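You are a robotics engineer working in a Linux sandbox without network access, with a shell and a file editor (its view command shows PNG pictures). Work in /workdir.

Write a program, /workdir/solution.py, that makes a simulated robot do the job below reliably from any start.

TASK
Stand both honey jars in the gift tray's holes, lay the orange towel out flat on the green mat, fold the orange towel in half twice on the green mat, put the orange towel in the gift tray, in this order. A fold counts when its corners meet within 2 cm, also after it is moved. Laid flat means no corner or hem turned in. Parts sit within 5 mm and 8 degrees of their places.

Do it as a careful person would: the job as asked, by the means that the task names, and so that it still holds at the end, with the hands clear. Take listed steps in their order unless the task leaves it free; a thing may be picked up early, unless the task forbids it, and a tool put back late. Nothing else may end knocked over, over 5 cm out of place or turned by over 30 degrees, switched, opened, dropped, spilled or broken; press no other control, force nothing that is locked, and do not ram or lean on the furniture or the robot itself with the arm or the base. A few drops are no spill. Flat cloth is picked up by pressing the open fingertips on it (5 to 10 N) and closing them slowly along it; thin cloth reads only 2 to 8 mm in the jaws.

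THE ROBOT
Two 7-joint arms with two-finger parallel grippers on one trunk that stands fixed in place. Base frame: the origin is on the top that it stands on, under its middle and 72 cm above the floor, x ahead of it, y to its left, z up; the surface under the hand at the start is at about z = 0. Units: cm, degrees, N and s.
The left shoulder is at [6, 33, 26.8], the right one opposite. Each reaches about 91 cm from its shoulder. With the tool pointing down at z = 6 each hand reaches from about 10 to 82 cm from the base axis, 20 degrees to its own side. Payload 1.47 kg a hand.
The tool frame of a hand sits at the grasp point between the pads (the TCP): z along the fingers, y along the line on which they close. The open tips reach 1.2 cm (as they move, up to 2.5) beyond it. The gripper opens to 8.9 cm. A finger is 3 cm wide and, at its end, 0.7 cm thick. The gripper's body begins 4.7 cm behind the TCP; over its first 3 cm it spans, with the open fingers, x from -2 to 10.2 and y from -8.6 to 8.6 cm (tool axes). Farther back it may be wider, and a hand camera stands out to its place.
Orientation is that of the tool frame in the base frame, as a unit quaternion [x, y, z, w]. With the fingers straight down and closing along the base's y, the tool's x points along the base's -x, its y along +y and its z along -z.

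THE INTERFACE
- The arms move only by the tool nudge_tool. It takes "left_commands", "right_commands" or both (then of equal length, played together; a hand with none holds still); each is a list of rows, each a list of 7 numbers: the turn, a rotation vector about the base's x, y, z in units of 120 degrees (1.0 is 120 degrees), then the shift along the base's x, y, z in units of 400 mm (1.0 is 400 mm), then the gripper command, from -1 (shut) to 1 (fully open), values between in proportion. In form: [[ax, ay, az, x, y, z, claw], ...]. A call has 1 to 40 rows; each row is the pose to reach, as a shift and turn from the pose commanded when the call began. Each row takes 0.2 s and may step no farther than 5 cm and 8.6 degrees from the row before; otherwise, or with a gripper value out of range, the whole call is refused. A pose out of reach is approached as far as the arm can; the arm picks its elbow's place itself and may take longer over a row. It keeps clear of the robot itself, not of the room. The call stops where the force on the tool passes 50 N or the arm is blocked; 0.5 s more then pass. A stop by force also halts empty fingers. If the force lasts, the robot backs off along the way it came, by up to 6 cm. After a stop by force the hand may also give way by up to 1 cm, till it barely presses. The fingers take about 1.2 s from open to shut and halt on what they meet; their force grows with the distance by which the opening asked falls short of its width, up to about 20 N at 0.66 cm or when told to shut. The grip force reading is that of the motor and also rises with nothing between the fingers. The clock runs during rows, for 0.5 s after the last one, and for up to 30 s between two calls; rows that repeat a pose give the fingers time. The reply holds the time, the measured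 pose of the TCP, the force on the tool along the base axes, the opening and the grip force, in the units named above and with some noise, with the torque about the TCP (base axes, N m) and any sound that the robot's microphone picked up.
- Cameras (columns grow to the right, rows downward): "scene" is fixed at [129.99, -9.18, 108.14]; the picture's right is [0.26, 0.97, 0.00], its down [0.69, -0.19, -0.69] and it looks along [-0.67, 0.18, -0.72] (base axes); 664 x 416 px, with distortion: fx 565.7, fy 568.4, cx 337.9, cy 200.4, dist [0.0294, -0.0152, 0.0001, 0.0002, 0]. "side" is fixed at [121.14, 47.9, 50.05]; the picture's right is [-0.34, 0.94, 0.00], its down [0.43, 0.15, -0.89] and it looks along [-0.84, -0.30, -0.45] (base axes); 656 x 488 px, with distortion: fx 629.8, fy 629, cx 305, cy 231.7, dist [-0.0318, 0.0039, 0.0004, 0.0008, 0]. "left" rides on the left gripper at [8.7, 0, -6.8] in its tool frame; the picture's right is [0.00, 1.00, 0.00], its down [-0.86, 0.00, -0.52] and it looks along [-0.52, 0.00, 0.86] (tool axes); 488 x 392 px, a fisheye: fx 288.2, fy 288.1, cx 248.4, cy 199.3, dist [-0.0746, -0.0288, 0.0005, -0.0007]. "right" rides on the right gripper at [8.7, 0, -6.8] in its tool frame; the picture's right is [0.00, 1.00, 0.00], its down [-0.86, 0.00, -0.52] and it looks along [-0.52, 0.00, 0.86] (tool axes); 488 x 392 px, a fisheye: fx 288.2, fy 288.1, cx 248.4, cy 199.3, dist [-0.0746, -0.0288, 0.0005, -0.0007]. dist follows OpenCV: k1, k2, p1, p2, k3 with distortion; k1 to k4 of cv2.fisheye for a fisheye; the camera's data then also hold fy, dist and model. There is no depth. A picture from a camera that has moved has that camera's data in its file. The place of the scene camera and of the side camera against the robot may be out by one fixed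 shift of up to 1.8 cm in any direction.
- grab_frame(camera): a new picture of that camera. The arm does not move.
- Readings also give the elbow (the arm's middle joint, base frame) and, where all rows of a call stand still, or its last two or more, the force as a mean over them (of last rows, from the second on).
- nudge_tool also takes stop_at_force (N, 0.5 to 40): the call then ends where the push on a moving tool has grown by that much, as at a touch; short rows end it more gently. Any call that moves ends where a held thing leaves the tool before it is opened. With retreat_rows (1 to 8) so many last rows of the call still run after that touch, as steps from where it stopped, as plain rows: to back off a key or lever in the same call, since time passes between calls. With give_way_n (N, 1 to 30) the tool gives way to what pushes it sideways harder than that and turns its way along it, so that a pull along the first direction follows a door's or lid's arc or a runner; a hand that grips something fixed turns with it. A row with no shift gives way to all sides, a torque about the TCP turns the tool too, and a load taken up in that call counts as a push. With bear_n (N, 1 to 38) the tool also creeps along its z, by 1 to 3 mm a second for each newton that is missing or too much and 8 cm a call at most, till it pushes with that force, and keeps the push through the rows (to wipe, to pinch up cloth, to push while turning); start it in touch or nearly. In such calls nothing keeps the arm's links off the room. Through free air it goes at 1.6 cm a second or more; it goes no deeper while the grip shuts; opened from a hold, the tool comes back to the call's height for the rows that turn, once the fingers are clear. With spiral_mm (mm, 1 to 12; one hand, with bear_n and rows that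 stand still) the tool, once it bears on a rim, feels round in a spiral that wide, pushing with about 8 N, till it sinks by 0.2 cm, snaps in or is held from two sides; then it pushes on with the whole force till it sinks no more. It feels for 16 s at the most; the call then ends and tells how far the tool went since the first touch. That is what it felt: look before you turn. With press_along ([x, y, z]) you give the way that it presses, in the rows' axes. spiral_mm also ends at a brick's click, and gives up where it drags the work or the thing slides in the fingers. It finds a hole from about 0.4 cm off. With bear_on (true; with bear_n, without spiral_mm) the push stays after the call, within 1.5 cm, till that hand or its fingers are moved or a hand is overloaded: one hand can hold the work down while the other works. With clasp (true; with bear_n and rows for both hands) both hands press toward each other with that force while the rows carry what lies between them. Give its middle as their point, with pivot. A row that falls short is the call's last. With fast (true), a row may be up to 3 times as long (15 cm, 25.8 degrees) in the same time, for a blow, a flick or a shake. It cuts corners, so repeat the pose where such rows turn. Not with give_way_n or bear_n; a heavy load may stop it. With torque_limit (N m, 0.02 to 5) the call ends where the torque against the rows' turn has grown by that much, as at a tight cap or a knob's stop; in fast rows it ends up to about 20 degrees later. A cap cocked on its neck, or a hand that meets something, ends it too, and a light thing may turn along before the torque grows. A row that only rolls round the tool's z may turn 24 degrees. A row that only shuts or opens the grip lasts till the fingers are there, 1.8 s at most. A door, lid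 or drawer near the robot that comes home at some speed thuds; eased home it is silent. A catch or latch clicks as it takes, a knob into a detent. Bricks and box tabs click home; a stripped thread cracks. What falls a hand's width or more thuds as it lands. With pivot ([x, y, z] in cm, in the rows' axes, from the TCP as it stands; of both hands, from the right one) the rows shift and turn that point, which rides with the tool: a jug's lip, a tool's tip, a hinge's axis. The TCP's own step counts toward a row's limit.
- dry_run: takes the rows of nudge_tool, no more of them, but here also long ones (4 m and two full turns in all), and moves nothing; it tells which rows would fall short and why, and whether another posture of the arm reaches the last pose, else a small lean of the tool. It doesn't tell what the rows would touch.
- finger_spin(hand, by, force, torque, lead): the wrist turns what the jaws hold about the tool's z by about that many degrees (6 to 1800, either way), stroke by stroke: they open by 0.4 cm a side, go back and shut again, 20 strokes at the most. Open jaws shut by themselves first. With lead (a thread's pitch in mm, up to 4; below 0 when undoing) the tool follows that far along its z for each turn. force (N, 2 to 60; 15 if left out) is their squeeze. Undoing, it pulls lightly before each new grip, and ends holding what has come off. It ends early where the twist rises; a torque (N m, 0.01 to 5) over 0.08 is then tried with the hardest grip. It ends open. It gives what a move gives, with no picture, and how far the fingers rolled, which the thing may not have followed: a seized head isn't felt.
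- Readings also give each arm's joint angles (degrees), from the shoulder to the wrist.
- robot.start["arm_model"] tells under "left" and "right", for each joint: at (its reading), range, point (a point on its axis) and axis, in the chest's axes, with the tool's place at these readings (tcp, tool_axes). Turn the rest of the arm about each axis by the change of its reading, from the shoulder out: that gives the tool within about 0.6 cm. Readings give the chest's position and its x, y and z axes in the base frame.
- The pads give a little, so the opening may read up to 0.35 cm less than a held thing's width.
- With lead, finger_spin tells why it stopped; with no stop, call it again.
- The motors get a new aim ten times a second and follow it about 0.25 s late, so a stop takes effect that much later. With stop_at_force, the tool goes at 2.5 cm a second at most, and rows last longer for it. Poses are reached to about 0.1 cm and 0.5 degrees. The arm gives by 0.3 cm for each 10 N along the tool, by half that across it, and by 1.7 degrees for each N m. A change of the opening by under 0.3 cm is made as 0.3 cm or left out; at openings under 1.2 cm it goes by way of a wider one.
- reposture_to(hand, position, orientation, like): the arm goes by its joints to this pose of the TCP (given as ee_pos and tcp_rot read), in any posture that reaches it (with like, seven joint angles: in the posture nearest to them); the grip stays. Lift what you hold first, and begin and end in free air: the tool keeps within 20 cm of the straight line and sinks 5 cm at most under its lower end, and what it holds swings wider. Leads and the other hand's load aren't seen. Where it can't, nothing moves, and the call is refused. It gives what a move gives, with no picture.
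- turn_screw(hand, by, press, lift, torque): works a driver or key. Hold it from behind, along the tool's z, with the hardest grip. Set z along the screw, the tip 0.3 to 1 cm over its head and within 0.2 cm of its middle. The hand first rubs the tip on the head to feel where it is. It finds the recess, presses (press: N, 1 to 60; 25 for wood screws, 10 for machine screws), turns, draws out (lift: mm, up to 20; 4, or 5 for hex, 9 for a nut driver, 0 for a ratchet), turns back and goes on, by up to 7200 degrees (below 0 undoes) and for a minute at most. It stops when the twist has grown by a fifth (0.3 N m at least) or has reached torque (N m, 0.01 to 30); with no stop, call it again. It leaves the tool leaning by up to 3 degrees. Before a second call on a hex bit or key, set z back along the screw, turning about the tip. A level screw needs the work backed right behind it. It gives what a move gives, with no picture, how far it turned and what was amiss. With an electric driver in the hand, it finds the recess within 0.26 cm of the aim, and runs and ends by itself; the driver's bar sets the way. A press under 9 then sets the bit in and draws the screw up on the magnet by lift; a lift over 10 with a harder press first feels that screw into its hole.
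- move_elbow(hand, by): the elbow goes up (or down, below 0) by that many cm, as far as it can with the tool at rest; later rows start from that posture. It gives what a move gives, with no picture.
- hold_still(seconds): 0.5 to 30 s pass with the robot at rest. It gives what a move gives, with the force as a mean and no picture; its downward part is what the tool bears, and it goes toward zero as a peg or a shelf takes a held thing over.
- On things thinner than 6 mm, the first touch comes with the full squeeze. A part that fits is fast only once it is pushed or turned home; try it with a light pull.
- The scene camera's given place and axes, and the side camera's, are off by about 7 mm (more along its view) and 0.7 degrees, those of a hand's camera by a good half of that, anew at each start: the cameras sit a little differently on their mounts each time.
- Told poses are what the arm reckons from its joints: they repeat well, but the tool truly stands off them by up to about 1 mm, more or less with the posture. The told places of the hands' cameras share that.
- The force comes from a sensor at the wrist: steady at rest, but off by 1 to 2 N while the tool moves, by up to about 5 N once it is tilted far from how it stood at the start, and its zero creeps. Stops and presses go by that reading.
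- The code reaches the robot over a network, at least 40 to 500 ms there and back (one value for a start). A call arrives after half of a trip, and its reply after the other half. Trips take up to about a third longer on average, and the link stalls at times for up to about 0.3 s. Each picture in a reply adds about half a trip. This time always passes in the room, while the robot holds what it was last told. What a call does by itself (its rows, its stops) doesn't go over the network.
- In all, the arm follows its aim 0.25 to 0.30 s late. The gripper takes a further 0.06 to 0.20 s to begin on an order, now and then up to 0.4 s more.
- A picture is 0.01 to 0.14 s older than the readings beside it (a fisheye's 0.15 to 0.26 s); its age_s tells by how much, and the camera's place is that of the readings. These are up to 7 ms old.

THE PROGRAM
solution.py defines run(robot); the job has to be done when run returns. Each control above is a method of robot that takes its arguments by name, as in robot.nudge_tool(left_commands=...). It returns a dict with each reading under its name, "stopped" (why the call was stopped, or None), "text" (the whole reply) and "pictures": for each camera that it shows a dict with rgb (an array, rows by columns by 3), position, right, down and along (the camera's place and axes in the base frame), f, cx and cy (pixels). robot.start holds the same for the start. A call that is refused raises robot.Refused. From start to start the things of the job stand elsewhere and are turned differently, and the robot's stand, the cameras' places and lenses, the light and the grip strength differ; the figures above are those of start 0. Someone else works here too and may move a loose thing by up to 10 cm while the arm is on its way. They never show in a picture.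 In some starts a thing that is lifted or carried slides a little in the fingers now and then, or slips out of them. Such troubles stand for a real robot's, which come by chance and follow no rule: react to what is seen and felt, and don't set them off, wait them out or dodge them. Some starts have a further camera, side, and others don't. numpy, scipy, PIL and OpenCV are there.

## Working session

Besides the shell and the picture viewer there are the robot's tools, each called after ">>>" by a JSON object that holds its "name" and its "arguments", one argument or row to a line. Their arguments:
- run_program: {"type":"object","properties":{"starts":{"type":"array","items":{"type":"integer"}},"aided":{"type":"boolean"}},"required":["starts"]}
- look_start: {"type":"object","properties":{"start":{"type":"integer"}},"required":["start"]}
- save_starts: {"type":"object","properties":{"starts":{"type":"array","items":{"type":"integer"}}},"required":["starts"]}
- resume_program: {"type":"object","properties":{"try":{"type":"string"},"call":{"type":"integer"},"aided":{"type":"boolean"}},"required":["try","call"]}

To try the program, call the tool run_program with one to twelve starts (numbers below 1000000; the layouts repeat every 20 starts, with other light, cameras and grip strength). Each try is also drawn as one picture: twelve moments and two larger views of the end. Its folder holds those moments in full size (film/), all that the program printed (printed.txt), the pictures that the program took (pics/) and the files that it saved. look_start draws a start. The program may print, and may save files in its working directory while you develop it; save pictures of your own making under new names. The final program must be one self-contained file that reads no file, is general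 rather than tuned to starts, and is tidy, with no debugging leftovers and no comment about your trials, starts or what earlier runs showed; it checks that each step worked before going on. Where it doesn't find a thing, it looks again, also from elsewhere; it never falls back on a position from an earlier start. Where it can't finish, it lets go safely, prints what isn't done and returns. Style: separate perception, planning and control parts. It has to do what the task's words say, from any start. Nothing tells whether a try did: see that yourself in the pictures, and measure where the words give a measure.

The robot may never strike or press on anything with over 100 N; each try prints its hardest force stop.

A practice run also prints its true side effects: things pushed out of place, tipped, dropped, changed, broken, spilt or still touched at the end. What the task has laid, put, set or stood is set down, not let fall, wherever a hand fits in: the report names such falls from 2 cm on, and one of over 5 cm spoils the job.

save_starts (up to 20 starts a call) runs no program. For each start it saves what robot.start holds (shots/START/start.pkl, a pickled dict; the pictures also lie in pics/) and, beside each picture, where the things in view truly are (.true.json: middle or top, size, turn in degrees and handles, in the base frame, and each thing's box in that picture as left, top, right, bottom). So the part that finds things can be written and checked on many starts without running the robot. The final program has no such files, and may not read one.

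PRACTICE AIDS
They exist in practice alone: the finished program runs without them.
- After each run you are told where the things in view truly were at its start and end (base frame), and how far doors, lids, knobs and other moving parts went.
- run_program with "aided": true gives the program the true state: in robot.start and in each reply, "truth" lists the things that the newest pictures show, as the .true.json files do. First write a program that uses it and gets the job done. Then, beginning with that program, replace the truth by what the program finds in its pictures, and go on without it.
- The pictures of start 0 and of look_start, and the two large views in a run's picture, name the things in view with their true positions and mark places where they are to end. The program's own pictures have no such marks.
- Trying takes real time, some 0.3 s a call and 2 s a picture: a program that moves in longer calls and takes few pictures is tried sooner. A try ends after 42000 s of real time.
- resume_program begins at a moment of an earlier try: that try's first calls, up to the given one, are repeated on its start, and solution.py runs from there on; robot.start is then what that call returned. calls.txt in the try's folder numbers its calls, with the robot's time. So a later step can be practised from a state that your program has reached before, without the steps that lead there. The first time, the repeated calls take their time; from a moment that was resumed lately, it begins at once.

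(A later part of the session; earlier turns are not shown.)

```bash
cd /workdir; cat src/a_head.py; sed -n 1,362p src/b_perception.py
```

```text
"""Stand the honey jars in the gift tray, spread the towel on the mat, fold it twice and put it in the tray.

Lengths are in cm, angles in degrees, forces in N, all in the robot's base frame.
"""
from contextlib import suppress
from dataclasses import dataclass, replace
from itertools import product

import cv2
import numpy as np
from scipy.optimize import differential_evolution, least_squares
from scipy.spatial.transform import Rotation

cv2.setNumThreads(1)

HANDS = ('left', 'right')
SHOULDER = {'left': np.array([6., 33.]), 'right': np.array([6., -33.])}
FEET, FOOT_RADIUS = (*SHOULDER.values(), np.zeros(2)), 6.3
CAMERA_IN_TOOL = (8.7, 0., -6.8)
WRIST_TO_TOOL, FULL_GAP = 25.8, 8.9

MAT_SIZE, MAT_REDNESS = (46., 51.), .69
JAR_RADIUS, JAR_HEIGHT, LID_RADIUS = 2.6, 7.6, 2.52
JAR_GRIP, JAR_GAP = 6.3, 7.
TRAY_SIZE, TRAY_RIM, TRAY_FLOOR = np.array([36., 21.8]), 3.6, .5
HOLES, HOLE_RADIUS, HOLE_RIM = ((-14.2, -7.), (-14.2, 7.)), 2.78, 2.5
COMPARTMENT, COMPARTMENT_SIZE = (3.5, 0.), np.array([27.5, 20.4])
TOWEL_LENGTH, TOWEL_WIDTH = 43., 31.5
TOWEL_SIZE = np.array([TOWEL_WIDTH, TOWEL_LENGTH])
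PACKET_SIZE = np.array([TOWEL_LENGTH, TOWEL_WIDTH]) / 2
STRIPE_PITCH, ORANGE, BEST_SKEW = 4.85, .38, .65
ONE_LAYER = .125
ATTEMPTS, PATIENCE = 30, 7000.


class Setback(Exception):
    """A step did not come out as planned."""


def unit(v):
    return np.asarray(v, float) / (np.linalg.norm(v, axis=-1, keepdims=True) + 1e-9)


def heading(angle):
    return np.array([np.cos(np.radians(angle)), np.sin(np.radians(angle))])


def bearing(v):
    return float(np.degrees(np.arctan2(v[1], v[0])))


def normal(v):
    return np.array([-v[1], v[0]])


def nearest_turn(angle, wanted, period=180.):
    """The angle, changed by whole periods, that comes closest to the wanted one."""
    return angle + period * round((wanted - angle) / period)


# --------------------------------------------------------------- perception

@dataclass
class Rectangle:
    """A rectangle on the table; one of cloth may be out of square by its skew."""
    middle: np.ndarray
    turn: float
    size: np.ndarray
    skew: float = 0.

    def axes(self):
        return np.array([heading(self.turn), heading(self.turn + 90 + self.skew)])

    def local(self, xy):
        return (xy - self.middle) @ np.linalg.inv(self.axes())

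    def place(self, x, y):
        return self.middle + np.array([x, y]) @ self.axes()

    def outside(self, xy):
        """How far points lie beyond the nearest side; below zero inside."""
        return (np.abs(self.local(xy)) - self.size / 2).max(-1)

    def corners(self):
        return np.array([self.place(*(self.size / 2 * s)) for s in ((-1, -1), (1, -1), (1, 1), (-1, 1))])

    def has_size(self, size, tolerance):
        return np.all(np.abs(self.size - size) < tolerance)

    def crosswise(self):
        """The same rectangle with its own x where its y was."""
        return Rectangle(self.middle, self.turn + 90. + self.skew, self.size[::-1], -self.skew)

    @staticmethod
    def around(points):
        middle, size, turn = cv2.minAreaRect(np.float32(points))
        upright = nearest_turn(turn, 0., 90.)
        return Rectangle(np.array(middle), upright, np.array(size[::-1] if round((upright - turn) / 90) % 2 else size))


class View:
    """A picture of a hand's fisheye camera, taken with open fingers; mount corrects the camera's told place."""

    def __init__(self, picture, mount=np.zeros(6)):
        self.picture = picture
        told = np.array([picture['right'], picture['down'], picture['along']], float)
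        self.origin = np.array(picture['position'], float) + mount[:3] @ told
        self.axes = Rotation.from_rotvec(mount[3:], degrees=True).as_matrix() @ told
        self.focus = np.array([picture['f'], picture['fy']])
        self.centre = np.array([picture['cx'], picture['cy']])

    def bend(self, angle):
        return angle * np.polyval([*self.picture['dist'][3::-1], 1.], angle ** 2)

    def pixels(self, points):
        d = (points - self.origin) @ self.axes.T
        off = np.linalg.norm(d[..., :2], axis=-1, keepdims=True) + 1e-9
        return self.centre + self.focus * d[..., :2] / off * self.bend(np.minimum(np.arctan2(off, d[..., 2:]), 1.2))

    def on_level(self, pixels, z=0.):
        d = (pixels - self.centre) / self.focus
        off = np.linalg.norm(d, axis=-1, keepdims=True) + 1e-9
        angles = np.linspace(0, 1.2, 240)
        rays = np.concatenate([d / off * np.tan(np.interp(off, self.bend(angles), angles)), np.ones_like(off)], -1)
        rays = rays @ self.axes
        return self.origin[:2] + rays[..., :2] * (z - self.origin[2]) / np.minimum(rays[..., 2:], -1e-3)

    def shows(self, pixels):
        """Whether the pixels lie in the picture and clear of the hand's own fingers and body."""
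        across, down = np.moveaxis(pixels - self.centre, -1, 0)
        framed = ((pixels > 2) & (pixels < np.array(self.picture['rgb'].shape[1::-1]) - 3)).all(-1)
        return framed & (np.hypot(across, down) < 245) & (down < 142) & ((down < 36) | (np.abs(across) < 72))


class Plan:
    """A view redrawn as seen from straight above, true to scale for what lies at the height z."""

    def __init__(self, view, middle, reach, z=0., cell=.15):
        steps = np.arange(-reach, reach, cell)
        self.cell, self.z, self.first = cell, z, np.asarray(middle) - reach
        self.xy = np.stack(np.meshgrid(steps, steps), -1) + middle
        pixels = view.pixels(np.dstack([self.xy, np.full(self.xy.shape[:2], z)]))
        self.seen = view.shows(pixels)
        self.rgb = cv2.remap(np.float32(view.picture['rgb']), np.float32(pixels), None, cv2.INTER_LINEAR)

    def disc(self, width):
        return cv2.getStructuringElement(cv2.MORPH_ELLIPSE, (int(width / self.cell) | 1,) * 2)

    def morph(self, mask, how, width):
        return cv2.morphologyEx(np.uint8(mask), how, self.disc(width)) > 0

    def blur(self, image, width):
        return cv2.GaussianBlur(np.float32(image), (0, 0), width / self.cell)


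def largest_outline(mask):
    outlines = cv2.findContours(np.uint8(mask), cv2.RETR_EXTERNAL, cv2.CHAIN_APPROX_NONE)[0]
    return max(outlines, key=cv2.contourArea)[:, 0].astype(float) if outlines else np.zeros((0, 2))


def is_green(rgb, white=1.03):
    """white is the ratio of green to red that white things have in this light."""
    red, green, blue = np.moveaxis(np.float32(rgb), -1, 0)
    return (green > 1.2 * white * red + 3) & (green > 1.02 * blue + 2)


def warmth(rgb):
    """Near 0 for white and grey, about 0.25 for pale wood, over 0.5 for orange and gold."""
    return (rgb[..., 0] - rgb[..., 2]) / (rgb[..., 0] + rgb[..., 2] + 10.)


def is_orange(rgb, least=ORANGE):
    return (warmth(rgb) > least) & (rgb[..., 0] > 1.25 * rgb[..., 1])


def snap_to_edge(rgb, pixels):
    """Moves pixels near an edge of the mat's green to the steepest place of that edge."""
    red = cv2.GaussianBlur(np.float32(rgb[..., 0]), (0, 0), .9)
    slope = np.dstack([cv2.Sobel(red, cv2.CV_32F, 1, 0), cv2.Sobel(red, cv2.CV_32F, 0, 1)])
    offsets = np.linspace(-2.5, 2.5, 11)
    for _ in range(2):
        across = cv2.remap(slope, np.float32(pixels[None]), None, cv2.INTER_LINEAR)[0]
        across /= np.linalg.norm(across, axis=1, keepdims=True) + 1e-6
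        samples = cv2.remap(slope, np.float32(pixels + offsets[:, None, None] * across), None, cv2.INTER_LINEAR)
        weight = np.maximum((samples * across).sum(-1), 0) ** 3 + 1e-6
        pixels = pixels + (offsets @ weight / weight.sum(0))[:, None] * across
    return pixels


def mat_edge(view):
    """Pixels on the outline of the green area."""
    pixels = largest_outline(is_green(cv2.GaussianBlur(view.picture['rgb'], (0, 0), .8)))[::4]
    pixels = pixels[view.shows(pixels)]
    return snap_to_edge(view.picture['rgb'], pixels) if len(pixels) else pixels


def mat_points(view):
    return view.on_level(mat_edge(view))


def rough_mat(view):
    points = mat_points(view)
    return Rectangle.around(points) if len(points) > 60 else None


def fit_mat(pictures, mat):
    """Fits the mat's sides and the cameras' mounts to one another; pictures is a list of (hand, picture)."""
    edges = [mat_edge(View(picture)) for _, picture in pictures]

    def unpack(p):
        return Rectangle(p[:2], p[2], p[3:5]), dict(zip(HANDS, p[5:].reshape(2, 6)))

    def misfit(p):
        sides, mounts = unpack(p)
        return [sides.outside(View(picture, mounts[hand]).on_level(edge))
                for (hand, picture), edge in zip(pictures, edges)]

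    p = np.r_[mat.middle, mat.turn, mat.size, np.zeros(12)]
    size = np.sort(MAT_SIZE)[np.argsort(mat.size)]
    for slack in (3., 1., .5, .25):
        p = least_squares(lambda q: np.r_[slack * np.tanh(np.concatenate(misfit(q)) / slack), 6. * (q[3:5] - size), 1.5 * q[5:]],
                          p, max_nfev=12).x
    return unpack(p)


def white_balance(view, mat):
    """The gains for red, green and blue that tone a strong red cast down, judged by the mat."""
    plan = Plan(view, mat.middle, 18., cell=.6)
    red, green, _ = np.median(plan.rgb[plan.seen], axis=0)
    return np.array([min(MAT_REDNESS * green / red, 1.), 1., 1.])


def balanced(picture, gains):
    return {**picture, 'rgb': np.uint8(np.minimum(picture['rgb'] * gains + .5, 255))}


def find_brink(view, mat):
    """The x at which the table ends, beyond the mat."""
    first = mat.middle[0] + mat.size[0] / 2 + .7
    plan = Plan(view, (first + 6., mat.middle[1]), 6., cell=.1)
    steps = np.linalg.norm(np.diff(np.median(plan.blur(plan.rgb, .2), axis=0), axis=0), axis=1)
    return first + plan.cell * (steps.argmax() + .5)


def edge_directions(plan):
    """For each cell twice the direction of its edge, as a complex number of size 1 where the edge is clear."""
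    shades = np.log(plan.blur(plan.rgb, plan.cell) + 8)
    slope = cv2.Sobel(shades, cv2.CV_32F, 1, 0) + 1j * cv2.Sobel(shades, cv2.CV_32F, 0, 1)
    edges = (slope ** 2).sum(-1)
    return edges / (np.abs(edges) + .05) * plan.seen


def ring(radius, middle=(0., 0.)):
    """A drawing of a circle: its points and their normals as complex numbers."""
    spokes = np.exp(2j * np.pi * np.arange(0, 1, .01 / radius))
    return complex(*middle) + radius * spokes, spokes


def frame(size, middle=(0., 0.)):
    corners = Rectangle(np.array(middle), 0., np.array(size)).corners() @ [1, 1j]
    sides = [np.linspace(a, b, int(8 * abs(b - a))) for a, b in zip(corners, np.roll(corners, -1))]
    return np.concatenate(sides), np.concatenate([np.full(len(s), 1j * np.exp(1j * np.angle(s[1] - s[0]))) for s in sides])


def match(plan, edges, points, normals):
    """How well a drawing fits the edges at each cell, from -1 to 1."""
    half = int(np.abs(np.r_[points.real, points.imag]).max() / plan.cell) + 4
    stencil = np.zeros((2 * half + 1,) * 2, complex)
    cells = np.int32(np.round([points.imag / plan.cell, points.real / plan.cell])) + half
    np.add.at(stencil, tuple(cells), normals ** 2 / len(points))
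    return sum(cv2.filter2D(np.float32(part(edges)), -1, plan.blur(part(stencil), .9 * plan.cell),
                            borderType=cv2.BORDER_CONSTANT) for part in (np.real, np.imag))


def best_fit(plan, fit, step):
    """The highest score that fit(turn) gives to any cell, with its place and turn."""
    def best_of(turns):
        scores = ((fit(turn), turn) for turn in turns)
        score, turn = max(scores, key=lambda pair: pair[0].max())
        return score.max(), plan.xy[np.unravel_index(score.argmax(), score.shape)], turn

    return best_of(best_of(range(-180, 180, step))[2] + step * np.linspace(-.6, .6, 11))


def circles(plan, radius, least):
    """Middles of round edges of about that radius and how clear they are, the clearest first."""
    edges = edge_directions(plan)
    score = np.max([match(plan, edges, *ring(radius + more)) for more in (-.12, 0., .12)], axis=0)
    peaks = np.argwhere((score > least) & (score >= cv2.dilate(score, plan.disc(4 * radius))))
    found = []
    for row, column in sorted(peaks, key=lambda peak: -score[tuple(peak)]):
        top = np.s_[max(row - 3, 0):row + 4, max(column - 3, 0):column + 4]
        weight = np.maximum(score[top] - .85 * score[row, column], 0)
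        found.append((np.tensordot(weight, plan.xy[top], 2) / weight.sum(), score[row, column]))
    return found


def find_tray(view):
    """The tray by its rim and its holes, which lie at its own minus x end; None if it isn't seen well."""
    plan = Plan(view, view.origin[:2], 45., TRAY_RIM - .3, .35)
    edges = edge_directions(plan)
    parts = [frame(TRAY_SIZE)] + [ring(HOLE_RADIUS, hole) for hole in HOLES]
    points, normals = (np.concatenate(part) for part in zip(*parts))

    def fit(turn):
        spin = np.exp(1j * np.radians(turn))
        return match(plan, edges, points * spin, normals * spin)

    score, middle, turn = best_fit(plan, fit, 4)
    tray = Rectangle(middle, turn, TRAY_SIZE)
    wooden = np.mean(warmth(plan.rgb[plan.seen & (tray.outside(plan.xy) < 0)]) > .03) > .7
    return tray if score > .5 and wooden else None


def find_compartment(view, rough):
    """The tray's compartment by the edges of its floor and of its rim, from close above."""
    spin, score = np.exp(1j * np.radians(rough.turn)), 0.
    for z, wall in ((TRAY_FLOOR, 0.), (TRAY_RIM, 0.), (TRAY_RIM, .8)):
        plan = Plan(view, rough.middle, 20., z)
        score += match(plan, edge_directions(plan), *(part * spin for part in frame(COMPARTMENT_SIZE + 2 * wall))) / 3
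    if score.max() < .45:
        raise Setback('the tray is not where it was')
    return replace(rough, middle=plan.xy[np.unravel_index(score.argmax(), score.shape)])


def find_hole(view, near):
    found = circles(Plan(view, near, 5., HOLE_RIM, .1), HOLE_RADIUS, .52)
    return next((hole for hole, _ in found if np.linalg.norm(hole - near) < 1.2), None)


def find_lids(view, near, reach, z=JAR_HEIGHT):
    """Middles of golden lids at the height z. One that is pale with glare has to be the clearer in outline."""
    plan = Plan(view, near, reach, z, .1 if reach < 16 else .15)
    lids = []
    for middle, clarity in circles(plan, LID_RADIUS, .42):
        red, green, blue = plan.blur(plan.rgb, .15)[np.linalg.norm(plan.xy - middle, axis=-1) < .8 * LID_RADIUS].T + 1
        yellowness, redness = np.median(green / blue), np.median(red / green)
        leeway = np.interp(clarity, [.83, .9], [0., .15])
        if (yellowness > 1.08 - leeway and .85 - leeway < redness < 1.38 + leeway and np.std(red / green) < .11 + leeway / 10
                and clarity > np.interp(yellowness / redness ** 1.5, [1., 1.2, 1.65], [.78, .66, .42])):
            lids.append(middle)
    return lids


def find_standing_jars(views, near, reach):
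    """Where all the views agree that a lid is at the height of a standing jar's."""
    lids = (find_lids(view, near, reach + 3., JAR_HEIGHT + TRAY_FLOOR / 2) for view in views)
    return [np.mean(same, axis=0) for same in product(*lids) if np.ptp(same, axis=0).max() < .9]


def honey_and_gold(plan):
    """How much each cell looks like honey and like a lid, from 0 to 1."""
    warm, red = plan.seen * warmth(plan.rgb), plan.rgb[..., 0] + 1.
    yellow = np.interp(plan.rgb[..., 1] / red, [.68, .84], [0., 1.])
    bright = np.interp(red / np.percentile(red, 80), [.4, .6], [0., 1.])
    return np.interp(warm, [.42, .66], [0., 1.]) * (1 - yellow) * bright, np.interp(warm, [.25, .47], [0., 1.]) * yellow


def jar_drawing(lid_first):
    """Starts and ends of strokes along a jar's edges, spots on its honey and spots on its lid.

    z is the jar's axis and x faces the viewer, who sees either its lid or its base.
    """
    def circle(angles, heights, radius):
        return np.array([[*(radius * heading(angle)), z] for angle in angles for z in heights])

    def edges(by):
        front, whole = np.arange(-85, 90, 17) + 10 * by, np.arange(0, 360, 12) + 10 * by
        return np.r_[circle(whole if lid_first else front, [3.8], LID_RADIUS), circle(front, [2.6], LID_RADIUS),
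                     circle(front, [1.8], 2.35), circle(front if lid_first else whole, [-3.5], 2.35),
                     circle((-85, 85), np.linspace(-3.2, 1.5, 12) + by, 2.4)]

    face, flank = np.arange(0, 360, 45), np.linspace(-60, 60, 8)
    honey = circle(flank, [-2.], 2.4) if lid_first else circle(face, [-3.5], 1.6)
    lid = circle(face, [3.8], 1.6) if lid_first else circle(flank, [3.4], LID_RADIUS)
    return edges(-.1), edges(.1), np.r_[honey, circle(flank, (-3., 0.), 2.4)], np.r_[lid, circle(flank, [3.2], LID_RADIUS)]


def fit_jar(views, near, reach, standing):
    """The middle of a jar that rests any way up near that place, and its axis toward the lid; or None."""
    plans = [Plan(view, near, reach + 10., 4.5, .14) for view in views]
    cues = [plan.blur(np.dstack([edges.real, edges.imag, *honey_and_gold(plan)]), .2)
            for plan, edges in zip(plans, map(edge_directions, plans))]
    drawings = np.array([np.concatenate(jar_drawing(lid_first)) for lid_first in (False, True)])
    parts = np.cumsum([len(part) for part in jar_drawing(True)])[:-1]

    def score(view, plan, cue, middle, axis):
        sight = view.origin - middle
        side, points = unit(np.cross(axis, sight)), drawings[np.int8((sight * axis).sum(1) > 0)]
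        rays = points @ np.stack([np.cross(side, axis), side, axis], 1) - sight[:, None]
        xy = view.origin[:2] + rays[..., :2] * (plan.z - view.origin[2]) / rays[..., 2:]
        seen = cv2.remap(cue, np.float32((xy - plan.first) / plan.cell), None, cv2.INTER_LINEAR)
        starts, ends, honey, lid = np.split(np.dstack([seen, xy]), parts, 1)
        edges = -(starts[..., :2] @ [1, 1j] * (unit((ends - starts)[..., 4:]) @ [1, -1j]) ** 2).real
        return edges.mean(1) + .7 * np.sqrt(honey[..., 2].mean(1) * lid[..., 3].mean(1))

    def misfit(p):
        middle, axis = p[:3].T, unit(p[3:].T)
        taken = sum(np.linalg.norm(middle[:, :2] - jar, axis=1) < 4.5 for jar in standing)
        sunk = JAR_HEIGHT / 2 * np.abs(axis[:, 2]) + JAR_RADIUS * np.hypot(*axis[:, :2].T) > middle[:, 2] + .7
        return taken + sunk - np.mean([score(*each, middle, axis) for each in zip(views, plans, cues)], axis=0)

    bounds = [*zip(near - reach, near + reach), (2.2, 7.8), (-1., 1.), (-1., 1.), (-1., 1.)]
    best = min((differential_evolution(misfit, bounds, maxiter=70, popsize=40, seed=seed, polish=False,
                                       updating='deferred', vectorized=True) for seed in range(len(views))),
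               key=lambda fit: fit.fun)
    return (best.x[:3], unit(best.x[3:])) if best.fun < -.65 else None


def find_stray_jars(view, standing):
    """Roughly where jars seem to rest, any way up, apart from the standing ones."""
    plan = Plan(view, view.origin[:2], 36., JAR_HEIGHT / 2, .25)
    density = plan.blur(sum(honey_and_gold(plan)), 1.5)
    for jar in standing:
        density[np.linalg.norm(plan.xy - view.on_level(view.pixels(np.r_[jar, JAR_GRIP]), plan.z), axis=-1) < 4.5] = 0.
    peaks = (density > .2) & (density >= cv2.dilate(density, plan.disc(7.)))
    fits = (fit_jar([view], near, 3., standing) for near in plan.xy[peaks][np.argsort(-density[peaks])][:4])
    return [fit[0][:2] for fit in fits if fit]
```

```bash
cd /workdir; sed -n 408,540p src/b_perception.py; cat src/c_planning.py
```

```text
class Silhouette:
    """The outline of the towel, from the cells of a plan that it covers; edge is the part that is seen sharply."""

    def __init__(self, plan, cloth, sharp):
        cells = largest_outline(cloth).astype(int)
        self.outline = plan.first + plan.cell * cells
        self.inside, self.warmth = plan.xy[cloth], warmth(plan.rgb[cloth])
        self.edge = self.outline[sharp[cells[:, 1], cells[:, 0]]]
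        if len(self.edge) < 80 or np.mean(self.warmth > ORANGE) < .1:
            raise Setback('the towel is not where it should be')

    def tip(self, direction):
        """The point that sticks out farthest in that direction, and the way from it into the cloth."""
        tip = self.outline[np.argmax(self.outline @ direction)]
        return tip, unit(self.inside[np.linalg.norm(self.inside - tip, axis=1) < 4.5].mean(0) - tip)

    def rectangle(self, size):
        """The rectangle of about that size that fits the edge best."""
        rough = Rectangle.around(self.outline)

        def unpack(p):
            return Rectangle(p[:2], p[2], p[3:5], p[5])

        def misfit(p):
            return np.r_[unpack(p).outside(self.edge), .7 * (p[3:5] - size), .1 * p[5]]

        return unpack(least_squares(misfit, np.r_[rough.middle, rough.turn, rough.size, 0.], loss='soft_l1', f_scale=.2).x)

    def disregard(self, xy, reach):
        self.edge = self.edge[np.linalg.norm(self.edge - xy, axis=1) > reach]

    def covers(self, xy):
        return cv2.pointPolygonTest(np.float32(self.outline), xy.tolist(), True) > .3

    def missing(self, corner):
        return np.linalg.norm(self.outline - corner, axis=1).min()

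    def flaw(self, sheet, end=0):
        """How far the towel's edge strays from the rectangle at most; with an end, -1 or 1, in that half alone."""
        return np.abs(sheet.outside(self.edge))[end * sheet.local(self.edge)[:, 0] >= 0].max(initial=0.)

    def sides(self, sheet, end):
        """How far the towel reaches to the right and to the left of the sheet's middle line, at its end -1 or 1."""
        x, y = sheet.local(self.edge).T
        y = y[np.abs(x - end * (sheet.size[0] / 2 - 2.5)) < 3.]
        return np.array([-y.min(initial=0.), y.max(initial=0.)])

    def stripe_phase(self, xy, inward):
        """Where the top layer's stripes lie, going inward from that point of a long hem."""
        return stripe_phase(self.inside, self.warmth, xy + STRIPE_PITCH * inward, inward)

    def shortfall(self, packet, end, hem_phase):
        """How far a packet's top or bottom layer ends short of its open side, at its end -1 or 1.

        The top layer shows it by its stripes. The bottom one is as long as what the top one leaves of the width.
        """
        sides = self.sides(packet, end)
        phase = self.stripe_phase(packet.place(end * (packet.size[0] / 2 - 2.), -sides[0]), packet.axes()[1])
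        top = (np.angle(phase / hem_phase, deg=True) / 360 * STRIPE_PITCH + 1.) % STRIPE_PITCH - 1.
        return top, 2 * sides.sum() - top - TOWEL_WIDTH


def towel_on_mat(view, mat, brink, z=.3):
    """The towel's silhouette: on the mat what isn't green, beside it what is striped."""
    plan = Plan(view, mat.middle, 32., z)
    rgb = plan.blur(plan.rgb, .12)
    clear = plan.seen & (clear_of_robot(plan.xy) > .8) & (plan.xy[..., 0] > SHOULDER['left'][0] + 2.)
    field = clear & (mat.outside(plan.xy) < -.5)
    beside = clear & ~field & (plan.xy < [brink - .5, mat.middle[1] + 20.]).all(-1) & (plan.xy[..., 0] > 15.)
    red, green, _ = np.r_[rgb[field & ~is_green(rgb) & ~is_orange(rgb)], np.ones((1, 3))].T
    cloth = plan.morph(field & ~is_green(rgb, np.median(green / (red + .01))), cv2.MORPH_OPEN, .7)
    cloth &= plan.morph(plan.morph(cloth, cv2.MORPH_OPEN, 1.7), cv2.MORPH_DILATE, 3.5)
    stripes = plan.morph(beside & is_orange(rgb, .7 * ORANGE), cv2.MORPH_OPEN, .4)
    cloth |= beside & plan.morph(cloth | stripes, cv2.MORPH_CLOSE, 8.)
    towel = Silhouette(plan, cloth, plan.morph(field, cv2.MORPH_ERODE, .5))
    pixels = view.pixels(np.c_[towel.edge, np.full(len(towel.edge), z)])
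    towel.edge = view.on_level(snap_to_edge(view.picture['rgb'], pixels), z)
    return towel


def towel_in_tray(view, compartment, empty):
    """The towel's silhouette: what is paler or redder than the floor; empty is the view and compartment without it."""
    plan, bare = (Plan(each, place.middle, 19., TRAY_FLOOR + .6) for each, place in ((view, compartment), empty))
    tints, wood = (np.log(plan.blur(rgb, .12) + 8.) @ [[-1, 1], [0, -1], [1, 0]] for rgb in (plan.rgb, bare.rgb))
    floor = plan.seen & bare.seen & (compartment.outside(plan.xy) < -.2)
    tints -= np.maximum(wood, np.median(wood[floor], axis=0))
    cloth = floor & (tints > np.maximum(np.percentile(tints[floor], 91, axis=0) * [.3, .48], .05)).any(-1)
    for gap, sliver in ((.7, .7), (1.8, .9)):
        cloth = plan.morph(plan.morph(cloth, cv2.MORPH_CLOSE, gap), cv2.MORPH_OPEN, sliver)
    return Silhouette(plan, cloth, floor)


def heap_in_tray(view, compartment):
    """A place near the compartment's middle where the towel's stripes show."""
    plan = Plan(view, compartment.middle, 7., TRAY_FLOOR + 1.)
    warm = warmth(plan.blur(plan.rgb, .2))
    striped = plan.blur(np.abs(warm - plan.blur(warm, 2.)), 2.) * (np.abs(plan.xy - compartment.middle).max(-1) < 3.)
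    if striped.max() < .05:
        raise Setback('the towel is nowhere to be seen')
    return plan.xy[striped > .7 * striped.max()].mean(0)


def bent_corners(cloth, sheet, mat, tolerance):
    """The sheet's corners that the towel doesn't reach. Beside the mat its white margin doesn't show."""
    return [corner for corner in sheet.corners() if clear_of_robot(corner) > 6.
            and cloth.missing(corner) > tolerance * np.interp(mat.outside(corner), [-1., .3], [1., 2.5])]


def hems_meet(cloth, folded):
    """Whether the layers of a towel folded once cover one another: else it is longer, or wider at its open end."""
    length = max(cloth.sides(folded.crosswise(), end).sum() for end in (-1, 1))
    return (cloth.flaw(folded) < 1.3 and folded.has_size((TOWEL_LENGTH / 2, TOWEL_WIDTH), 1.)
            and 2 * length < TOWEL_LENGTH + 1.5 and cloth.sides(folded, 1).sum() < TOWEL_WIDTH + 1.6)


def parting(cloth, packet, hem_phase):
    """About how far apart a packet's corners lie: a layer may end short of the open side, and stick out of the outline."""
    shortfall = np.max([cloth.shortfall(packet, end, hem_phase) for end in (-1, 1)])
    return np.hypot(.9 * shortfall, 1.45 * cloth.flaw(packet, -1) + .5 * max(packet.size[0] - PACKET_SIZE[0], 0.))


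def corner_height(view, cloth, packet):
    """How high the packet's open corner stands, by how much of the mat behind it is hidden in a low view."""
    sight = packet.corners()[0] - view.origin[:2]
    hidden = ((cloth.edge - view.origin[:2]) @ unit(sight)).max()
    return view.origin[2] * (1 - (np.linalg.norm(sight) - .5) / hidden)


# ----------------------------------------------------------------- planning

def pose(xy, z, yaw=180., lean=(0., 0.), gap=0.):
    """A hand's pose. At yaw 180 its camera is on the far side; lean is where and how far the fingers point."""
    return np.array([xy[0], xy[1], z, yaw, lean[0], lean[1], gap], float)


def changed(old, xy=None, z=None, yaw=None, lean=None, gap=None, shift=(0., 0., 0.)):
    new = old.copy()
    for part, value in ((slice(0, 2), xy), (2, z), (3, yaw), (slice(4, 6), lean), (6, gap)):
        if value is not None:
            new[part] = value
    new[:3] += shift
    return new


def raised(old, by):
    return changed(old, shift=(0., 0., by))


def orientation(p):
    lean = Rotation.from_rotvec([p[5], -p[4], 0], degrees=True)
    return lean * Rotation.from_euler('z', p[3], degrees=True) * Rotation.from_quat([0, 1, 0, 0])


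def pose_of(xyz, turned, yaw, gap):
    """The pose of a hand at that place and in that orientation; of its yaws, the one nearest to the given one."""
    fingers = turned.apply([0, 0, 1])
    lean = unit(fingers[:2]) * np.degrees(np.arccos(np.clip(-fingers[2], -1, 1)))
    upright = Rotation.from_rotvec([-lean[1], lean[0], 0], degrees=True) * turned
    return pose(xyz, xyz[2], nearest_turn(bearing(upright.apply([-1, 0, 0])), yaw, 360.), lean, gap)


def other_than(hand):
    return HANDS[hand == 'left']


def nearest_hand(xy):
    return min(HANDS, key=lambda hand: np.linalg.norm(xy - SHOULDER[hand]))


def easy_yaw(hand, xy):
    """The yaw at which the wrist is in the middle of its range."""
    return bearing(xy - SHOULDER[hand]) + 180.


def lean_to_reach(hand, xy):
    """Close to its shoulder or to the trunk a hand has to point its fingers toward them."""
    inward = SHOULDER[hand] - xy
    return (unit(inward) * np.interp(np.linalg.norm(inward), [11., 14., 22.], [36., 22., 0.])
            - unit(xy) * np.interp(np.linalg.norm(xy), [8., 15.], [20., 0.]))


def wrists_have_room(station):
    wrists = {hand: (p[:3] - orientation(p).apply([0, 0, WRIST_TO_TOOL]))[:2] for hand, p in station.items()}
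    return all(np.linalg.norm(wrist - SHOULDER[hand]) > 21.5 and np.linalg.norm(wrist) > 14.5
               for hand, wrist in wrists.items())


def level_lean(hand, xy, yaw, lean):
    """The least further lean that reaches the place and lifts neither fingertip over the other, if there is one."""
    leans = (pitch * heading(yaw) for pitch in sorted(range(-27, 28, 3), key=abs))
    return next((more for more in leans if wrists_have_room({hand: pose(xy, 0., yaw, lean + more)})), lean_to_reach(hand, xy))


def fingertips(hand, xy, height=0., yaw=180., gap=0., lean=(0., 0.)):
    """The pose that has the fingertips at that height over xy."""
    xy, pressing = np.asarray(xy), gap > 2. and height < 1.
    p = pose(xy, height, yaw, lean + (level_lean(hand, xy, yaw, lean) if pressing else lean_to_reach(hand, xy)), gap)
    length = np.interp(gap, [4., 5., 6., 7., 8., FULL_GAP], [2.5, 2.4, 2.25, 2., 1.65, 1.2])
    p[:3] -= orientation(p).apply([0, 0, length])
    return raised(p, np.abs(orientation(p).as_matrix()[2, :2]) @ [1.2, .7])


def watching(xy, height, yaw=180., pitch=13.):
    """The pose that has the camera at that height over xy; at a pitch of 31 it looks straight down."""
    p = pose(xy, height, yaw, -pitch * heading(yaw), FULL_GAP)
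    p[:3] -= orientation(p).apply(CAMERA_IN_TOOL)
    return p


def parked(hand):
    return pose(SHOULDER[hand] * [1, 1.55] + [25, 0], 28., gap=FULL_GAP)


def way_round(hand, start, goal, height, parts=5):
    """Up to the height, in an arc round the shoulder, and down to the goal."""
    def polar(p):
        out = p[:2] - SHOULDER[hand]
        lean = complex(*p[4:6]) / complex(*heading(p[3]))
        return np.array([np.linalg.norm(out), bearing(out), max(p[2], height), p[3], lean.real, lean.imag])

    way = [changed(start, z=max(start[2], height))]
    for radius, azimuth, z, yaw, ahead, aside in np.linspace(polar(start), polar(goal), parts + 1)[1:]:
        lean = ahead * heading(yaw) + aside * heading(yaw + 90)
        way.append(pose(SHOULDER[hand] + radius * heading(azimuth), z, yaw, lean, goal[6]))
    return way + [goal]


def jar_walls(jars):
    return np.array([[*(jar + JAR_RADIUS * heading(angle)), z]
                     for jar in jars for angle in range(0, 360, 20) for z in (4., 6., 8.1)]).reshape(-1, 3)


def compartment_of(tray):
    return Rectangle(tray.place(*COMPARTMENT), nearest_turn(tray.turn, 0.), COMPARTMENT_SIZE)


def tray_rims(tray):
    return np.concatenate([np.linspace([*a, TRAY_RIM], [*b, TRAY_RIM], 40)
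                           for corners in (tray.corners(), compartment_of(tray).corners())
                           for a, b in zip(corners, np.roll(corners, 1, 0))])


def clearance(grip, obstacles):
    """The room between the open gripper at that pose and those points."""
    points = (obstacles - grip[:3]) @ orientation(grip).as_matrix()
    boxes = (([-1.5, -4.6, 0.], [1.5, 4.6, 2.5]), ([-1.5, -6., -2.], [1.5, 6., 0.]),
             ([-2., -8.6, -4.7], [2., 8.6, -2.]), ([-2., -8.6, -12.], [12., 8.6, -4.7]))
    return min(np.linalg.norm(points - np.clip(points, low, high), axis=1).min(initial=2.) for low, high in boxes)


def jar_grips(hand, jar, hole, others):
    """Pairs of poses, for taking the jar and for setting it in the hole, that keep it upright; the best first."""
    def choices(place, z, pitch):
        needed = lean_to_reach(hand, place)
        for off in range(-90, 91, 15):
            yaw = easy_yaw(hand, place) + off
            grip = pose(place, z, yaw, pitch * heading(yaw), JAR_GAP)
            room = clearance(grip, jar_walls(others))
            if room > .4 and grip[4:6] @ unit(needed) >= np.linalg.norm(needed) - 2:
                yield abs(off) / 30 - 2 * room, grip

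    pairs = [(pitch / 5 + cost + more, take, put) for pitch in (0., 12., 20., 26., 32., 37.)
             for cost, take in choices(jar, JAR_GRIP, pitch)
             for more, put in choices(hole, JAR_GRIP + TRAY_FLOOR, pitch)]
    return [pair[1:] for pair in sorted(pairs, key=lambda pair: pair[0])]


def rightings(hand, middle, axis, spot, obstacles):
    """Pairs of poses for taking a fallen jar and for holding it over the spot, turned by up to 90 degrees toward upright."""
    tilt, easy = np.degrees(np.arccos(axis[2])), easy_yaw(hand, middle[:2])
    turn, needed = tilt if tilt < 80 else 90. if tilt < 105 else tilt - 90., lean_to_reach(hand, middle[:2])
    lids = [bearing(axis)] if 15 < tilt < 165 else easy + np.array([180., 135., 225., 90., 270.])
    for side, lid, depth in product((1, -1), lids, (1., 1.9)):
        yaw = nearest_turn(lid + 90. + 90. * side, easy, 360.)
        pitch = np.clip(needed @ heading(yaw), side * turn - 70., side * turn + 45.)
        take = pose(middle[:2], middle[2], yaw, needed + (pitch - needed @ heading(yaw)) * heading(yaw), JAR_GAP)
        take[:3] += (.3 + axis[2]) * axis - orientation(take).apply([0, 0, depth])
        if abs(yaw - easy) < 150. and clearance(take, obstacles) > .15:
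            pitch -= side * turn
            yaw = easy_yaw(hand, spot) - 90. * (pitch < -15.)
            yield take, pose(spot, 9., yaw, pitch * heading(yaw))


def freeing(hand, middle, axis, spot, obstacles):
    """Poses between which the fingers, astride a lying jar, slide it into the open."""
    offsets = middle[:2] - obstacles[:, :2]
    distances = np.linalg.norm(offsets, axis=1)
    shift = 3.5 * unit(unit(distances ** -4) @ offsets) if distances.min() < 8. else 6. * unit(spot - middle[:2])
    yaw = nearest_turn(bearing(axis), easy_yaw(hand, middle[:2]))
    return [fingertips(hand, xy, middle[2] + .75 * JAR_RADIUS, yaw, 3.5) for xy in (middle[:2], middle[:2] + shift)]


def distance_to_way(way, xy):
    points = np.concatenate([np.linspace(a[:2], b[:2], 8) for a, b in zip(way, way[1:])])
    return np.linalg.norm(points - xy, axis=1).min()


def both_hands(middle, span, height, line=-90., yaw=180., lean=(0., 0.), gap=0.):
    """Poses for both hands, span apart; line is the bearing from the left fingertips to the right ones."""
    half = heading(line) * span / 2
    return {hand: fingertips(hand, middle + side * half, height, yaw, gap, lean) for hand, side in zip(HANDS, (-1, 1))}


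def in_turn(*stations):
    """Joins poses for several hands into a way for each."""
    return {hand: [station[hand] for station in stations] for hand in stations[0]}


def tip_pinch(hand, tip, inward, boldness):
    """The pose, push and gathering gap for pinching a corner.

    Boldness 0 takes only the top one of several layers; from 1 on the pinch gets wider and bears more on the outer finger.
    """
    gap, inset, lean = ((3.1, .8, 1.), (4.4, .3, 1.), (5.2, .9, 6.), (6., 1.1, 3.))[boldness]
    at = tip + (gap / 2 + inset) * inward
    yaw = nearest_turn(bearing(inward) + 90., (easy_yaw(hand, at) + 180) / 2)
    return {hand: fingertips(hand, at, 0., yaw, gap, lean * inward)}, *((7., 1.3) if boldness else (4.5, .9))


def laying_down(start, end, span, hanging):
    """Stations that trail cloth from both hands, from start toward end.

    The way sinks at 45 degrees, but less steeply while the cloth touches down, so that its hem is drawn out.
    """
    length, along, drop = np.linalg.norm(end - start), unit(end - start), hanging + 1.2
    spare = max(length - drop, 3.)
    for part in np.linspace(0, 1, 9):
        done = min(part * drop + spare * np.interp(part, [0, .25, 1], [0, .6, 1]), length)
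        yield both_hands(start + along * done, span, hanging + 2. - part * drop)


def combing(sheet, span, brink, crease, most_roll):
    """Stations that take a sheet, lifted by its middle line, to lie doubled with its crease at that place.

    The halves are turned to face the robot, hung over the table's edge and drawn back across it, which keeps
    them straight and together. The hands roll toward the halves, so that the outer one isn't drawn shorter.
    """
    hanging, y = sheet.size[1] / 2, crease[1]

    def across(x, height, roll):
        return both_hands(np.array([x, y]), span, height, yaw=90., lean=(roll, 0.))

    roll = next((roll for roll in range(most_roll, 0, -5) if wrists_have_room(across(crease[0], 1., roll))), 0)
    turning = np.linspace([*sheet.middle, sheet.turn], [min(brink - 8., 46.), y, -90.], 7)
    return [*(both_hands(np.array(xy), span, hanging + 1.5, line, line + 180.) for *xy, line in turning),
            *[across(brink + 3., hanging + 1.5, most_roll + 10.)] * 3, across(brink + 3., .57 * hanging, most_roll + 10.),
            across(brink - .77 * hanging, .57 * hanging, roll + 10.), across(crease[0], 1., roll)]


def squaring(sheet, by):
    """Stations that draw a flat sheet out along one diagonal, so that its skew changes by that many degrees."""
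    diagonal = np.array([24. * np.sign(by), -34.]) @ sheet.axes()
    span, line = np.linalg.norm(diagonal), bearing(diagonal)
    return [both_hands(sheet.middle, span + more, 0., line, line + 270.) for more in (0., .85 * abs(by) + .3)]


def unbending(hand, sheet, corner, depth=4.8):
    """A way on which one finger stays while the other works a corner to and fro, which takes the crease out of it."""
    inward = -unit(np.sign(sheet.local(corner)) @ sheet.axes())
    yaw = nearest_turn(bearing(inward) + 90., 180.)
    return [fingertips(hand, corner + (depth - gap / 2) * inward, .3, yaw, gap) for gap in depth - np.array([2.7, .4, 1.5, 0.])]


def pressing_out(hand, packet, height):
    """Ways on which one finger holds the packet while the other strokes its hem away from the spine."""
    def astride(behind_spine, gap):
        spot = packet.place(2. - packet.size[0] / 2, packet.size[1] / 2 - behind_spine - gap / 2)
        return fingertips(hand, spot, height, nearest_turn(packet.turn, 135.), gap)

    return [(astride(1.4, 4.5), astride(1.4, 7.5)), (astride(5.3, 3.), astride(5.3, 8.))]


def peering(packet):
    """The pose from which a camera looks low across the packet at its open corner."""
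    return watching(packet.corners()[0] + 20. * heading(packet.turn + 45.), 10.5, packet.turn + 225., -20.)


def raising_spine(packet):
    """The right hand's poses for pinching a pleat into the packet's closed corner and for holding that up."""
    spot, outward = packet.place(*(packet.size / 2 - [4.2, 1.3])), heading(packet.turn + 90.)
    return [fingertips('right', spot, height, packet.turn + 90., gap, pitch * outward)
            for height, gap, pitch in ((.3, 6.8, 15.), (8.5, 0., 40.))]


def clamping_spine(packet, pleat):
    """The left hand's way to have the spine between its fingers, where that slopes down from the raised pleat."""
    frame = Rotation.from_euler('z', packet.turn, degrees=True)
    turned = frame * Rotation.align_vectors([(.69, -.24, .68), (.1, -.9, -.42)], [(1, 0, 0), (0, 0, 1)])[0]
    middle = pleat + frame.apply([-3.3, 2.3, -2.7])
    return [pose_of(middle + turned.apply([0., 0., depth]), turned, packet.turn + 135., 6.) for depth in (-8., .5)]


def over_the_rim(held, compartment):
    """The low way on which a packet, held by its spine at that place, is drawn into the compartment from its side.

    Its closed end droops more than the other, so the hand tilts that end up and draws it out as it touches down.
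    """
    def station(xy, height, tilt, roll):
        return fingertips('left', xy, height, compartment.turn + 182., lean=np.array([tilt, -roll]) @ compartment.axes())

    return [station(held + [1., 3.], 5., 14., 40.)] + [
        station(compartment.place(x, y), *rest)
        for x, y, *rest in ((0., -19.6, 5., 12., 35.), (0., -13.6, 9., 13., 38.), (.3, -7.6, 10., 16., 45.),
                            (.8, -2.6, 8., 14., 45.), (1.1, 2., 5., 12., 40.), (-.2, 4.4, 1.8, 18., 27.))]


def laying_lane(mat, brink):
    """The start and end of the way on which the towel is laid; on a short table it starts between the arms."""
    end = np.array([brink + 2.5, mat.middle[1] - 1.])
    if end[0] - TOWEL_WIDTH < 23.:
        return np.array([11., 1.]), np.array([end[0], 3.])
    return np.array([max(end[0] - TOWEL_WIDTH - 9., 19.), end[1]]), end


def spreading_place(mat):
    """Where the towel is to lie flat: far out on the mat, and a little askew if it has to pass the robot's foot."""
    far, right = min(mat.corners()[:, 0].max() - 3.7, 56.), mat.corners()[:, 1].min() + 3.
    foot = SHOULDER['left'][0] + FOOT_RADIUS
    if far - TOWEL_WIDTH > foot:
        return Rectangle(TOWEL_SIZE / 2 + [far - TOWEL_WIDTH, right], 0., TOWEL_SIZE)
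    return Rectangle(TOWEL_SIZE / 2 + [foot - 1.3, right], -5., TOWEL_SIZE)


def dragging_spots(cloth, sheet, place):
    """For each hand the spot of the sheet by which it draws it to its place, as near to the leading hem as can be."""
    spots = ((-6., 17.), (-12.5, -14.)) if place.turn else ((-12.5, 16.), (-12.5, -16.))
    return {hand: next(((x + more, y) for more in (0., 1.5, 3.) if cloth.covers(sheet.place(x + more, y))), None)
            for hand, (x, y) in zip(HANDS, spots)}


def regripping_place(sheet, brink):
    """Where the spread towel has to lie for both hands to reach its near corners."""
    return Rectangle(np.array([min(brink - 24.5, 28.) + TOWEL_WIDTH / 2, min(sheet.middle[1], 13.5)]), 0., TOWEL_SIZE)
```

```bash
cd /workdir; cat src/d_control.py
```

```text
# ------------------------------------------------------------------ control

class Arms:
    """Moves the two hands along straight lines between poses and keeps the newest readings."""

    def __init__(self, robot):
        self.robot = robot
        self.readings = dict(robot.start)
        self.aim = {}
        for hand in HANDS:
            self.aim[hand] = pose((0, 0), 0, gap=FULL_GAP)
            self.adopt_measured(hand)

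    def at(self, hand):
        return np.array(self.readings[hand + '_ee_pos'], float)

    def turned(self, hand):
        return Rotation.from_quat(self.readings[hand + '_tcp_rot'])

    def tips(self, hand):
        return self.at(hand) + self.turned(hand).apply([0, 0, 2.5])

    def span(self):
        return np.linalg.norm(self.tips('left') - self.tips('right'))

    def width(self, hand):
        return self.readings[hand + '_grip_width']

    def call(self, control, **arguments):
        try:
            reply = getattr(self.robot, control)(**arguments)
        except self.robot.Refused as refusal:
            raise Setback(f'{control} was refused: {refusal}')
        self.readings.update(reply)
        return reply

    def measured(self, hand):
        return pose_of(self.at(hand), self.turned(hand), self.aim[hand][3], self.aim[hand][6])

    def adopt_measured(self, hand):
        self.aim[hand] = self.measured(hand)

    def commands(self, paths):
        rows = {}
        for hand, poses in paths.items():
            back = self.turned(hand).inv()
            rows[hand + '_commands'] = [
                [*((orientation(p) * back).as_rotvec(degrees=True) / 120).tolist(),
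                 *((p[:3] - self.at(hand)) / 40).tolist(),
                 float(np.clip(2 * p[6] / FULL_GAP - 1, -1, 1))] for p in poses]
        return rows

    def interpolate(self, ways, step, turn):
        """Cuts the ways, lists of poses of equal length for each hand, into rows that keep in step."""
        paths = {hand: [] for hand in ways}
        last = {hand: self.measured(hand) for hand in ways}
        for stops in zip(*ways.values()):
            stops = dict(zip(ways, stops))
            legs = [stops[hand] - last[hand] for hand in ways]
            count = int(np.ceil(max(max(np.linalg.norm(d[:3]) / step, (abs(d[3]) + np.linalg.norm(d[4:6])) / turn, 1)
                                    for d in legs)))
            for hand, d in zip(ways, legs):
                paths[hand] += [last[hand] + d * k / count for k in range(1, count + 1)]
            last = stops
        return paths

    def follow(self, ways, step=4.5, turn=7., **options):
        """Moves through the ways and returns why the move was stopped, or None."""
        paths = self.interpolate(ways, step, turn)
        count = len(next(iter(paths.values())))
        for first in range(0, count, 40):
            part = {hand: poses[first:first + 40] for hand, poses in paths.items()}
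            stopped = self.call('nudge_tool', **self.commands(part), **options)['stopped']
            for hand, poses in part.items():
                self.aim[hand] = poses[-1].copy()
            if stopped or 'bear_n' in options or any(self.is_off(hand) for hand in part):
                for hand in part:
                    self.adopt_measured(hand)
                return stopped or (None if 'bear_n' in options else 'fell short')
        return None

    def is_off(self, hand):
        twist = (orientation(self.aim[hand]) * self.turned(hand).inv()).magnitude()
        return np.linalg.norm(self.aim[hand][:3] - self.at(hand)) > 1.5 or np.degrees(twist) > 3

    def can_follow(self, ways):
        return 'fall short' not in self.robot.dry_run(**self.commands(self.interpolate(ways, 60., 60.)))['text']

    def reposture(self, hand, goal):
        """Goes to the pose with the elbow straight up and the wrist in the middle of its range."""
        azimuth, mirror = bearing(goal[:2] - SHOULDER[hand]), np.sign(SHOULDER[hand][1])
        like = [-mirror * azimuth, -15., 0., 110., 0., 75., mirror * (goal[3] - azimuth - 180.)]
        self.call('reposture_to', hand=hand, position=goal[:3].tolist(),
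                  orientation=orientation(goal).as_quat().tolist(), like=np.array(like).tolist())
        self.aim[hand] = changed(goal, gap=self.aim[hand][6])
        self.adopt_measured(hand)

    def contortion(self, hand):
        """How awkwardly the arm stands: over 1 with the elbow far out to one side or the wrist flipped over."""
        wrist = self.at(hand) - self.turned(hand).apply([0, 0, WRIST_TO_TOOL])
        aside = (self.readings[hand + '_elbow'][:2] - SHOULDER[hand]) @ normal(unit(wrist[:2] - SHOULDER[hand]))
        return max(abs(aside) / 24., abs(self.readings[hand + '_joint angles'][4]) / 125.)


class Hands(Arms):
    """What the hands can do with jars and cloth. A skill that doesn't work raises Setback."""

    def move(self, ways, **options):
        stopped = self.follow(ways, **options)
        if stopped:
            raise Setback(stopped)

    def is_in_the_way(self, hand, way, room):
        return distance_to_way([self.aim[other_than(hand)], *way], self.at(hand)[:2]) < room

    def travel(self, goals, height=16.):
        """Takes empty hands to their goals over everything that stands on the table; an idle hand makes room."""
        def ways():
            return {hand: way_round(hand, self.aim[hand], goal, height) + [goal] for hand, goal in goals.items()}

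        for other in set(HANDS) - set(goals):
            if self.aim[other][6] > 2. and self.is_in_the_way(other, *ways().values(), 27.):
                self.rest([other])
            elif self.is_in_the_way(other, *ways().values(), 13.):
                raise Setback('the hands are in the way of each other')
        if max(map(self.contortion, goals)) > 1. or self.follow(ways()):
            self.rest(list(goals))
            self.move(ways())

    def raise_elbows(self, hands):
        for hand in hands:
            if self.contortion(hand) > .25:
                with suppress(Setback):
                    self.call('move_elbow', hand=hand, by=15.)

    def rest(self, hands):
        """Takes empty hands aside and there, well apart, brings their arms out of any awkward posture."""
        offset = (self.at('left') - self.at('right'))[:2]
        if np.linalg.norm(offset) < 21.:
            self.follow({hand: [changed(self.aim[hand], shift=(*apart * unit(offset), 0.))]
                         for hand, apart in zip(HANDS, (3., -6.))}, step=.5, stop_at_force=12.)
        if self.follow({hand: way_round(hand, self.aim[hand], parked(hand), 18.) for hand in hands}):
            for hand in sorted(hands, key=lambda hand: np.linalg.norm(self.at(hand) - parked(hand)[:3])) * 2:
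                out = self.at(hand)[:2] - SHOULDER[hand]
                xy = SHOULDER[hand] + unit(out) * np.clip(np.linalg.norm(out), 28., 34.)
                self.follow({hand: [changed(self.aim[hand], z=max(self.at(hand)[2], 14.))]})
                self.follow({hand: [changed(self.aim[hand], xy=xy, z=24.)]})
                self.follow({hand: way_round(hand, self.aim[hand], parked(hand), 18.)})
        for hand in hands:
            if self.at(hand)[2] > 18. and self.span() > 42.:
                with suppress(Setback):
                    self.reposture(hand, parked(hand))

    def snapshot(self, hand):
        return self.call('grab_frame', camera=hand)['pictures'][hand]

    def set_gap(self, hands, gap):
        self.follow({hand: [changed(self.aim[hand], gap=gap)] * 2 for hand in hands})

    def lower(self, hand, goal, force):
        """Goes to the goal unless the hand touches something first, and tells whether it did."""
        return self.follow({hand: [goal]}, step=.5, stop_at_force=force) is not None

    def rise(self, hands, by=6.):
        up = {hand: [raised(self.aim[hand], by)] for hand in hands}
        if self.follow(up, step=by / 3):
            self.move(up, step=by / 3)

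    def let_go(self, hands, gap=4.):
        self.set_gap(hands, gap)
        with suppress(Setback):
            self.rise(hands)

    def take_jar(self, hand, grip):
        self.travel({hand: raised(grip, 5.3)}, 12.)
        if self.lower(hand, grip, 5.):
            raise Setback('the fingers met something beside the jar')
        self.set_gap([hand], 0.)
        if abs(self.width(hand) - 2 * JAR_RADIUS) > .5:
            raise Setback('the jar is not in the fingers')

    def seat_jar(self, hand, seated):
        """Lowers the held jar into a hole, feeling for it if the jar lands on the rim."""
        self.lower(hand, raised(seated, -.6), 4.)
        if 1.4 < self.at(hand)[2] - seated[2] < 2.8:
            self.follow({hand: [self.aim[hand]] * 3}, bear_n=8., spiral_mm=5., press_along=[0, 0, -1])
        if self.at(hand)[2] > seated[2] + 1.6:
            raise Setback('the jar did not go into the hole')

    def reach_down(self, poses):
        self.travel({hand: raised(p, 5.) for hand, p in poses.items()}, 12.)
        self.raise_elbows(poses)
        self.touch_down(poses)

    def touch_down(self, poses):
        self.follow({hand: [raised(p, .45)] for hand, p in poses.items()}, step=.5, stop_at_force=15.)
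        if any(np.linalg.norm(self.at(hand) - p[:3]) > 1.8 for hand, p in poses.items()):
            raise Setback('the fingers do not get down to the cloth')

    def bear(self, ways, force, **options):
        """Lets the fingertips' push on the cloth build up, and keeps it along the ways."""
        self.follow({hand: [self.aim[hand]] * 8 + way for hand, way in ways.items()},
                    step=.8, turn=5., bear_n=force, press_along=[0, 0, -1], **options)

    def pinch(self, grips, force=7., gathered=1.3):
        self.reach_down(grips)
        self.gather(grips, gathered, force)

    def gather(self, hands, gathered, force):
        """Presses the open fingertips on the cloth, gathers a ridge between them, shuts on it and lifts it a little."""
        self.bear({hand: [changed(self.aim[hand], gap=gap) for gap in np.linspace(self.aim[hand][6], gathered, 7)]
                   for hand in hands}, force)
        self.set_gap(hands, 0.)
        self.rise(hands, 2.)
        self.check_held(hands)

    def pin(self, hand):
        """Holds the cloth under the fingertips down till that hand is moved again."""
        self.bear({hand: []}, 6., bear_on=True)

    def stroke(self, ways, force=4.):
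        """Bears on the cloth under the fingertips, takes it along the ways and lifts off."""
        self.bear({hand: [raised(p, .45) for p in way] for hand, way in ways.items()}, force)
        self.rise(ways)

    def rub(self, ways, force=4.):
        """Reaches down to the first pose of each way and strokes slowly through the others."""
        self.reach_down({hand: way[0] for hand, way in ways.items()})
        self.stroke({hand: [p for a, b in zip(way, way[1:]) for p in np.linspace(a, b, 8)] for hand, way in ways.items()}, force)

    def holds(self, hand):
        return self.aim[hand][6] < .5 and self.width(hand) > .85 * ONE_LAYER

    def check_held(self, hands):
        if not all(self.holds(hand) for hand in hands):
            raise Setback('the fingers are empty')

    def put_back(self, hands):
        """Lowers the hands till they or what they hold touch down, and lets go."""
        self.follow({hand: [changed(self.aim[hand], z=3.1)] for hand in hands}, step=1., stop_at_force=4.)
        self.let_go(hands, max(4., *(self.width(hand) + 2.2 for hand in hands)))

    def carry(self, ways, step=3.):
        self.move(ways, step=step)
        self.check_held(ways)

    def stretch(self, middle, height, widest):
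        """Draws the hands apart till the cloth between them is taut, or to the widest, and returns their distance."""
        self.follow(in_turn(both_hands(middle, widest, height)), step=.25, stop_at_force=2.5)
        self.check_held(HANDS)
        return self.span() - .2

    def shake(self, middle, span, height):
        """Shakes the cloth that hangs from both hands, so that a flap that lies over its upper edge falls."""
        stations = [both_hands(middle, span - 4., height + up) for up in (7., -7.) * 5 + (0.,) * 3]
        self.carry(in_turn(stations[-1]))
        self.move(in_turn(*stations), step=14.9, turn=25., fast=True)
```

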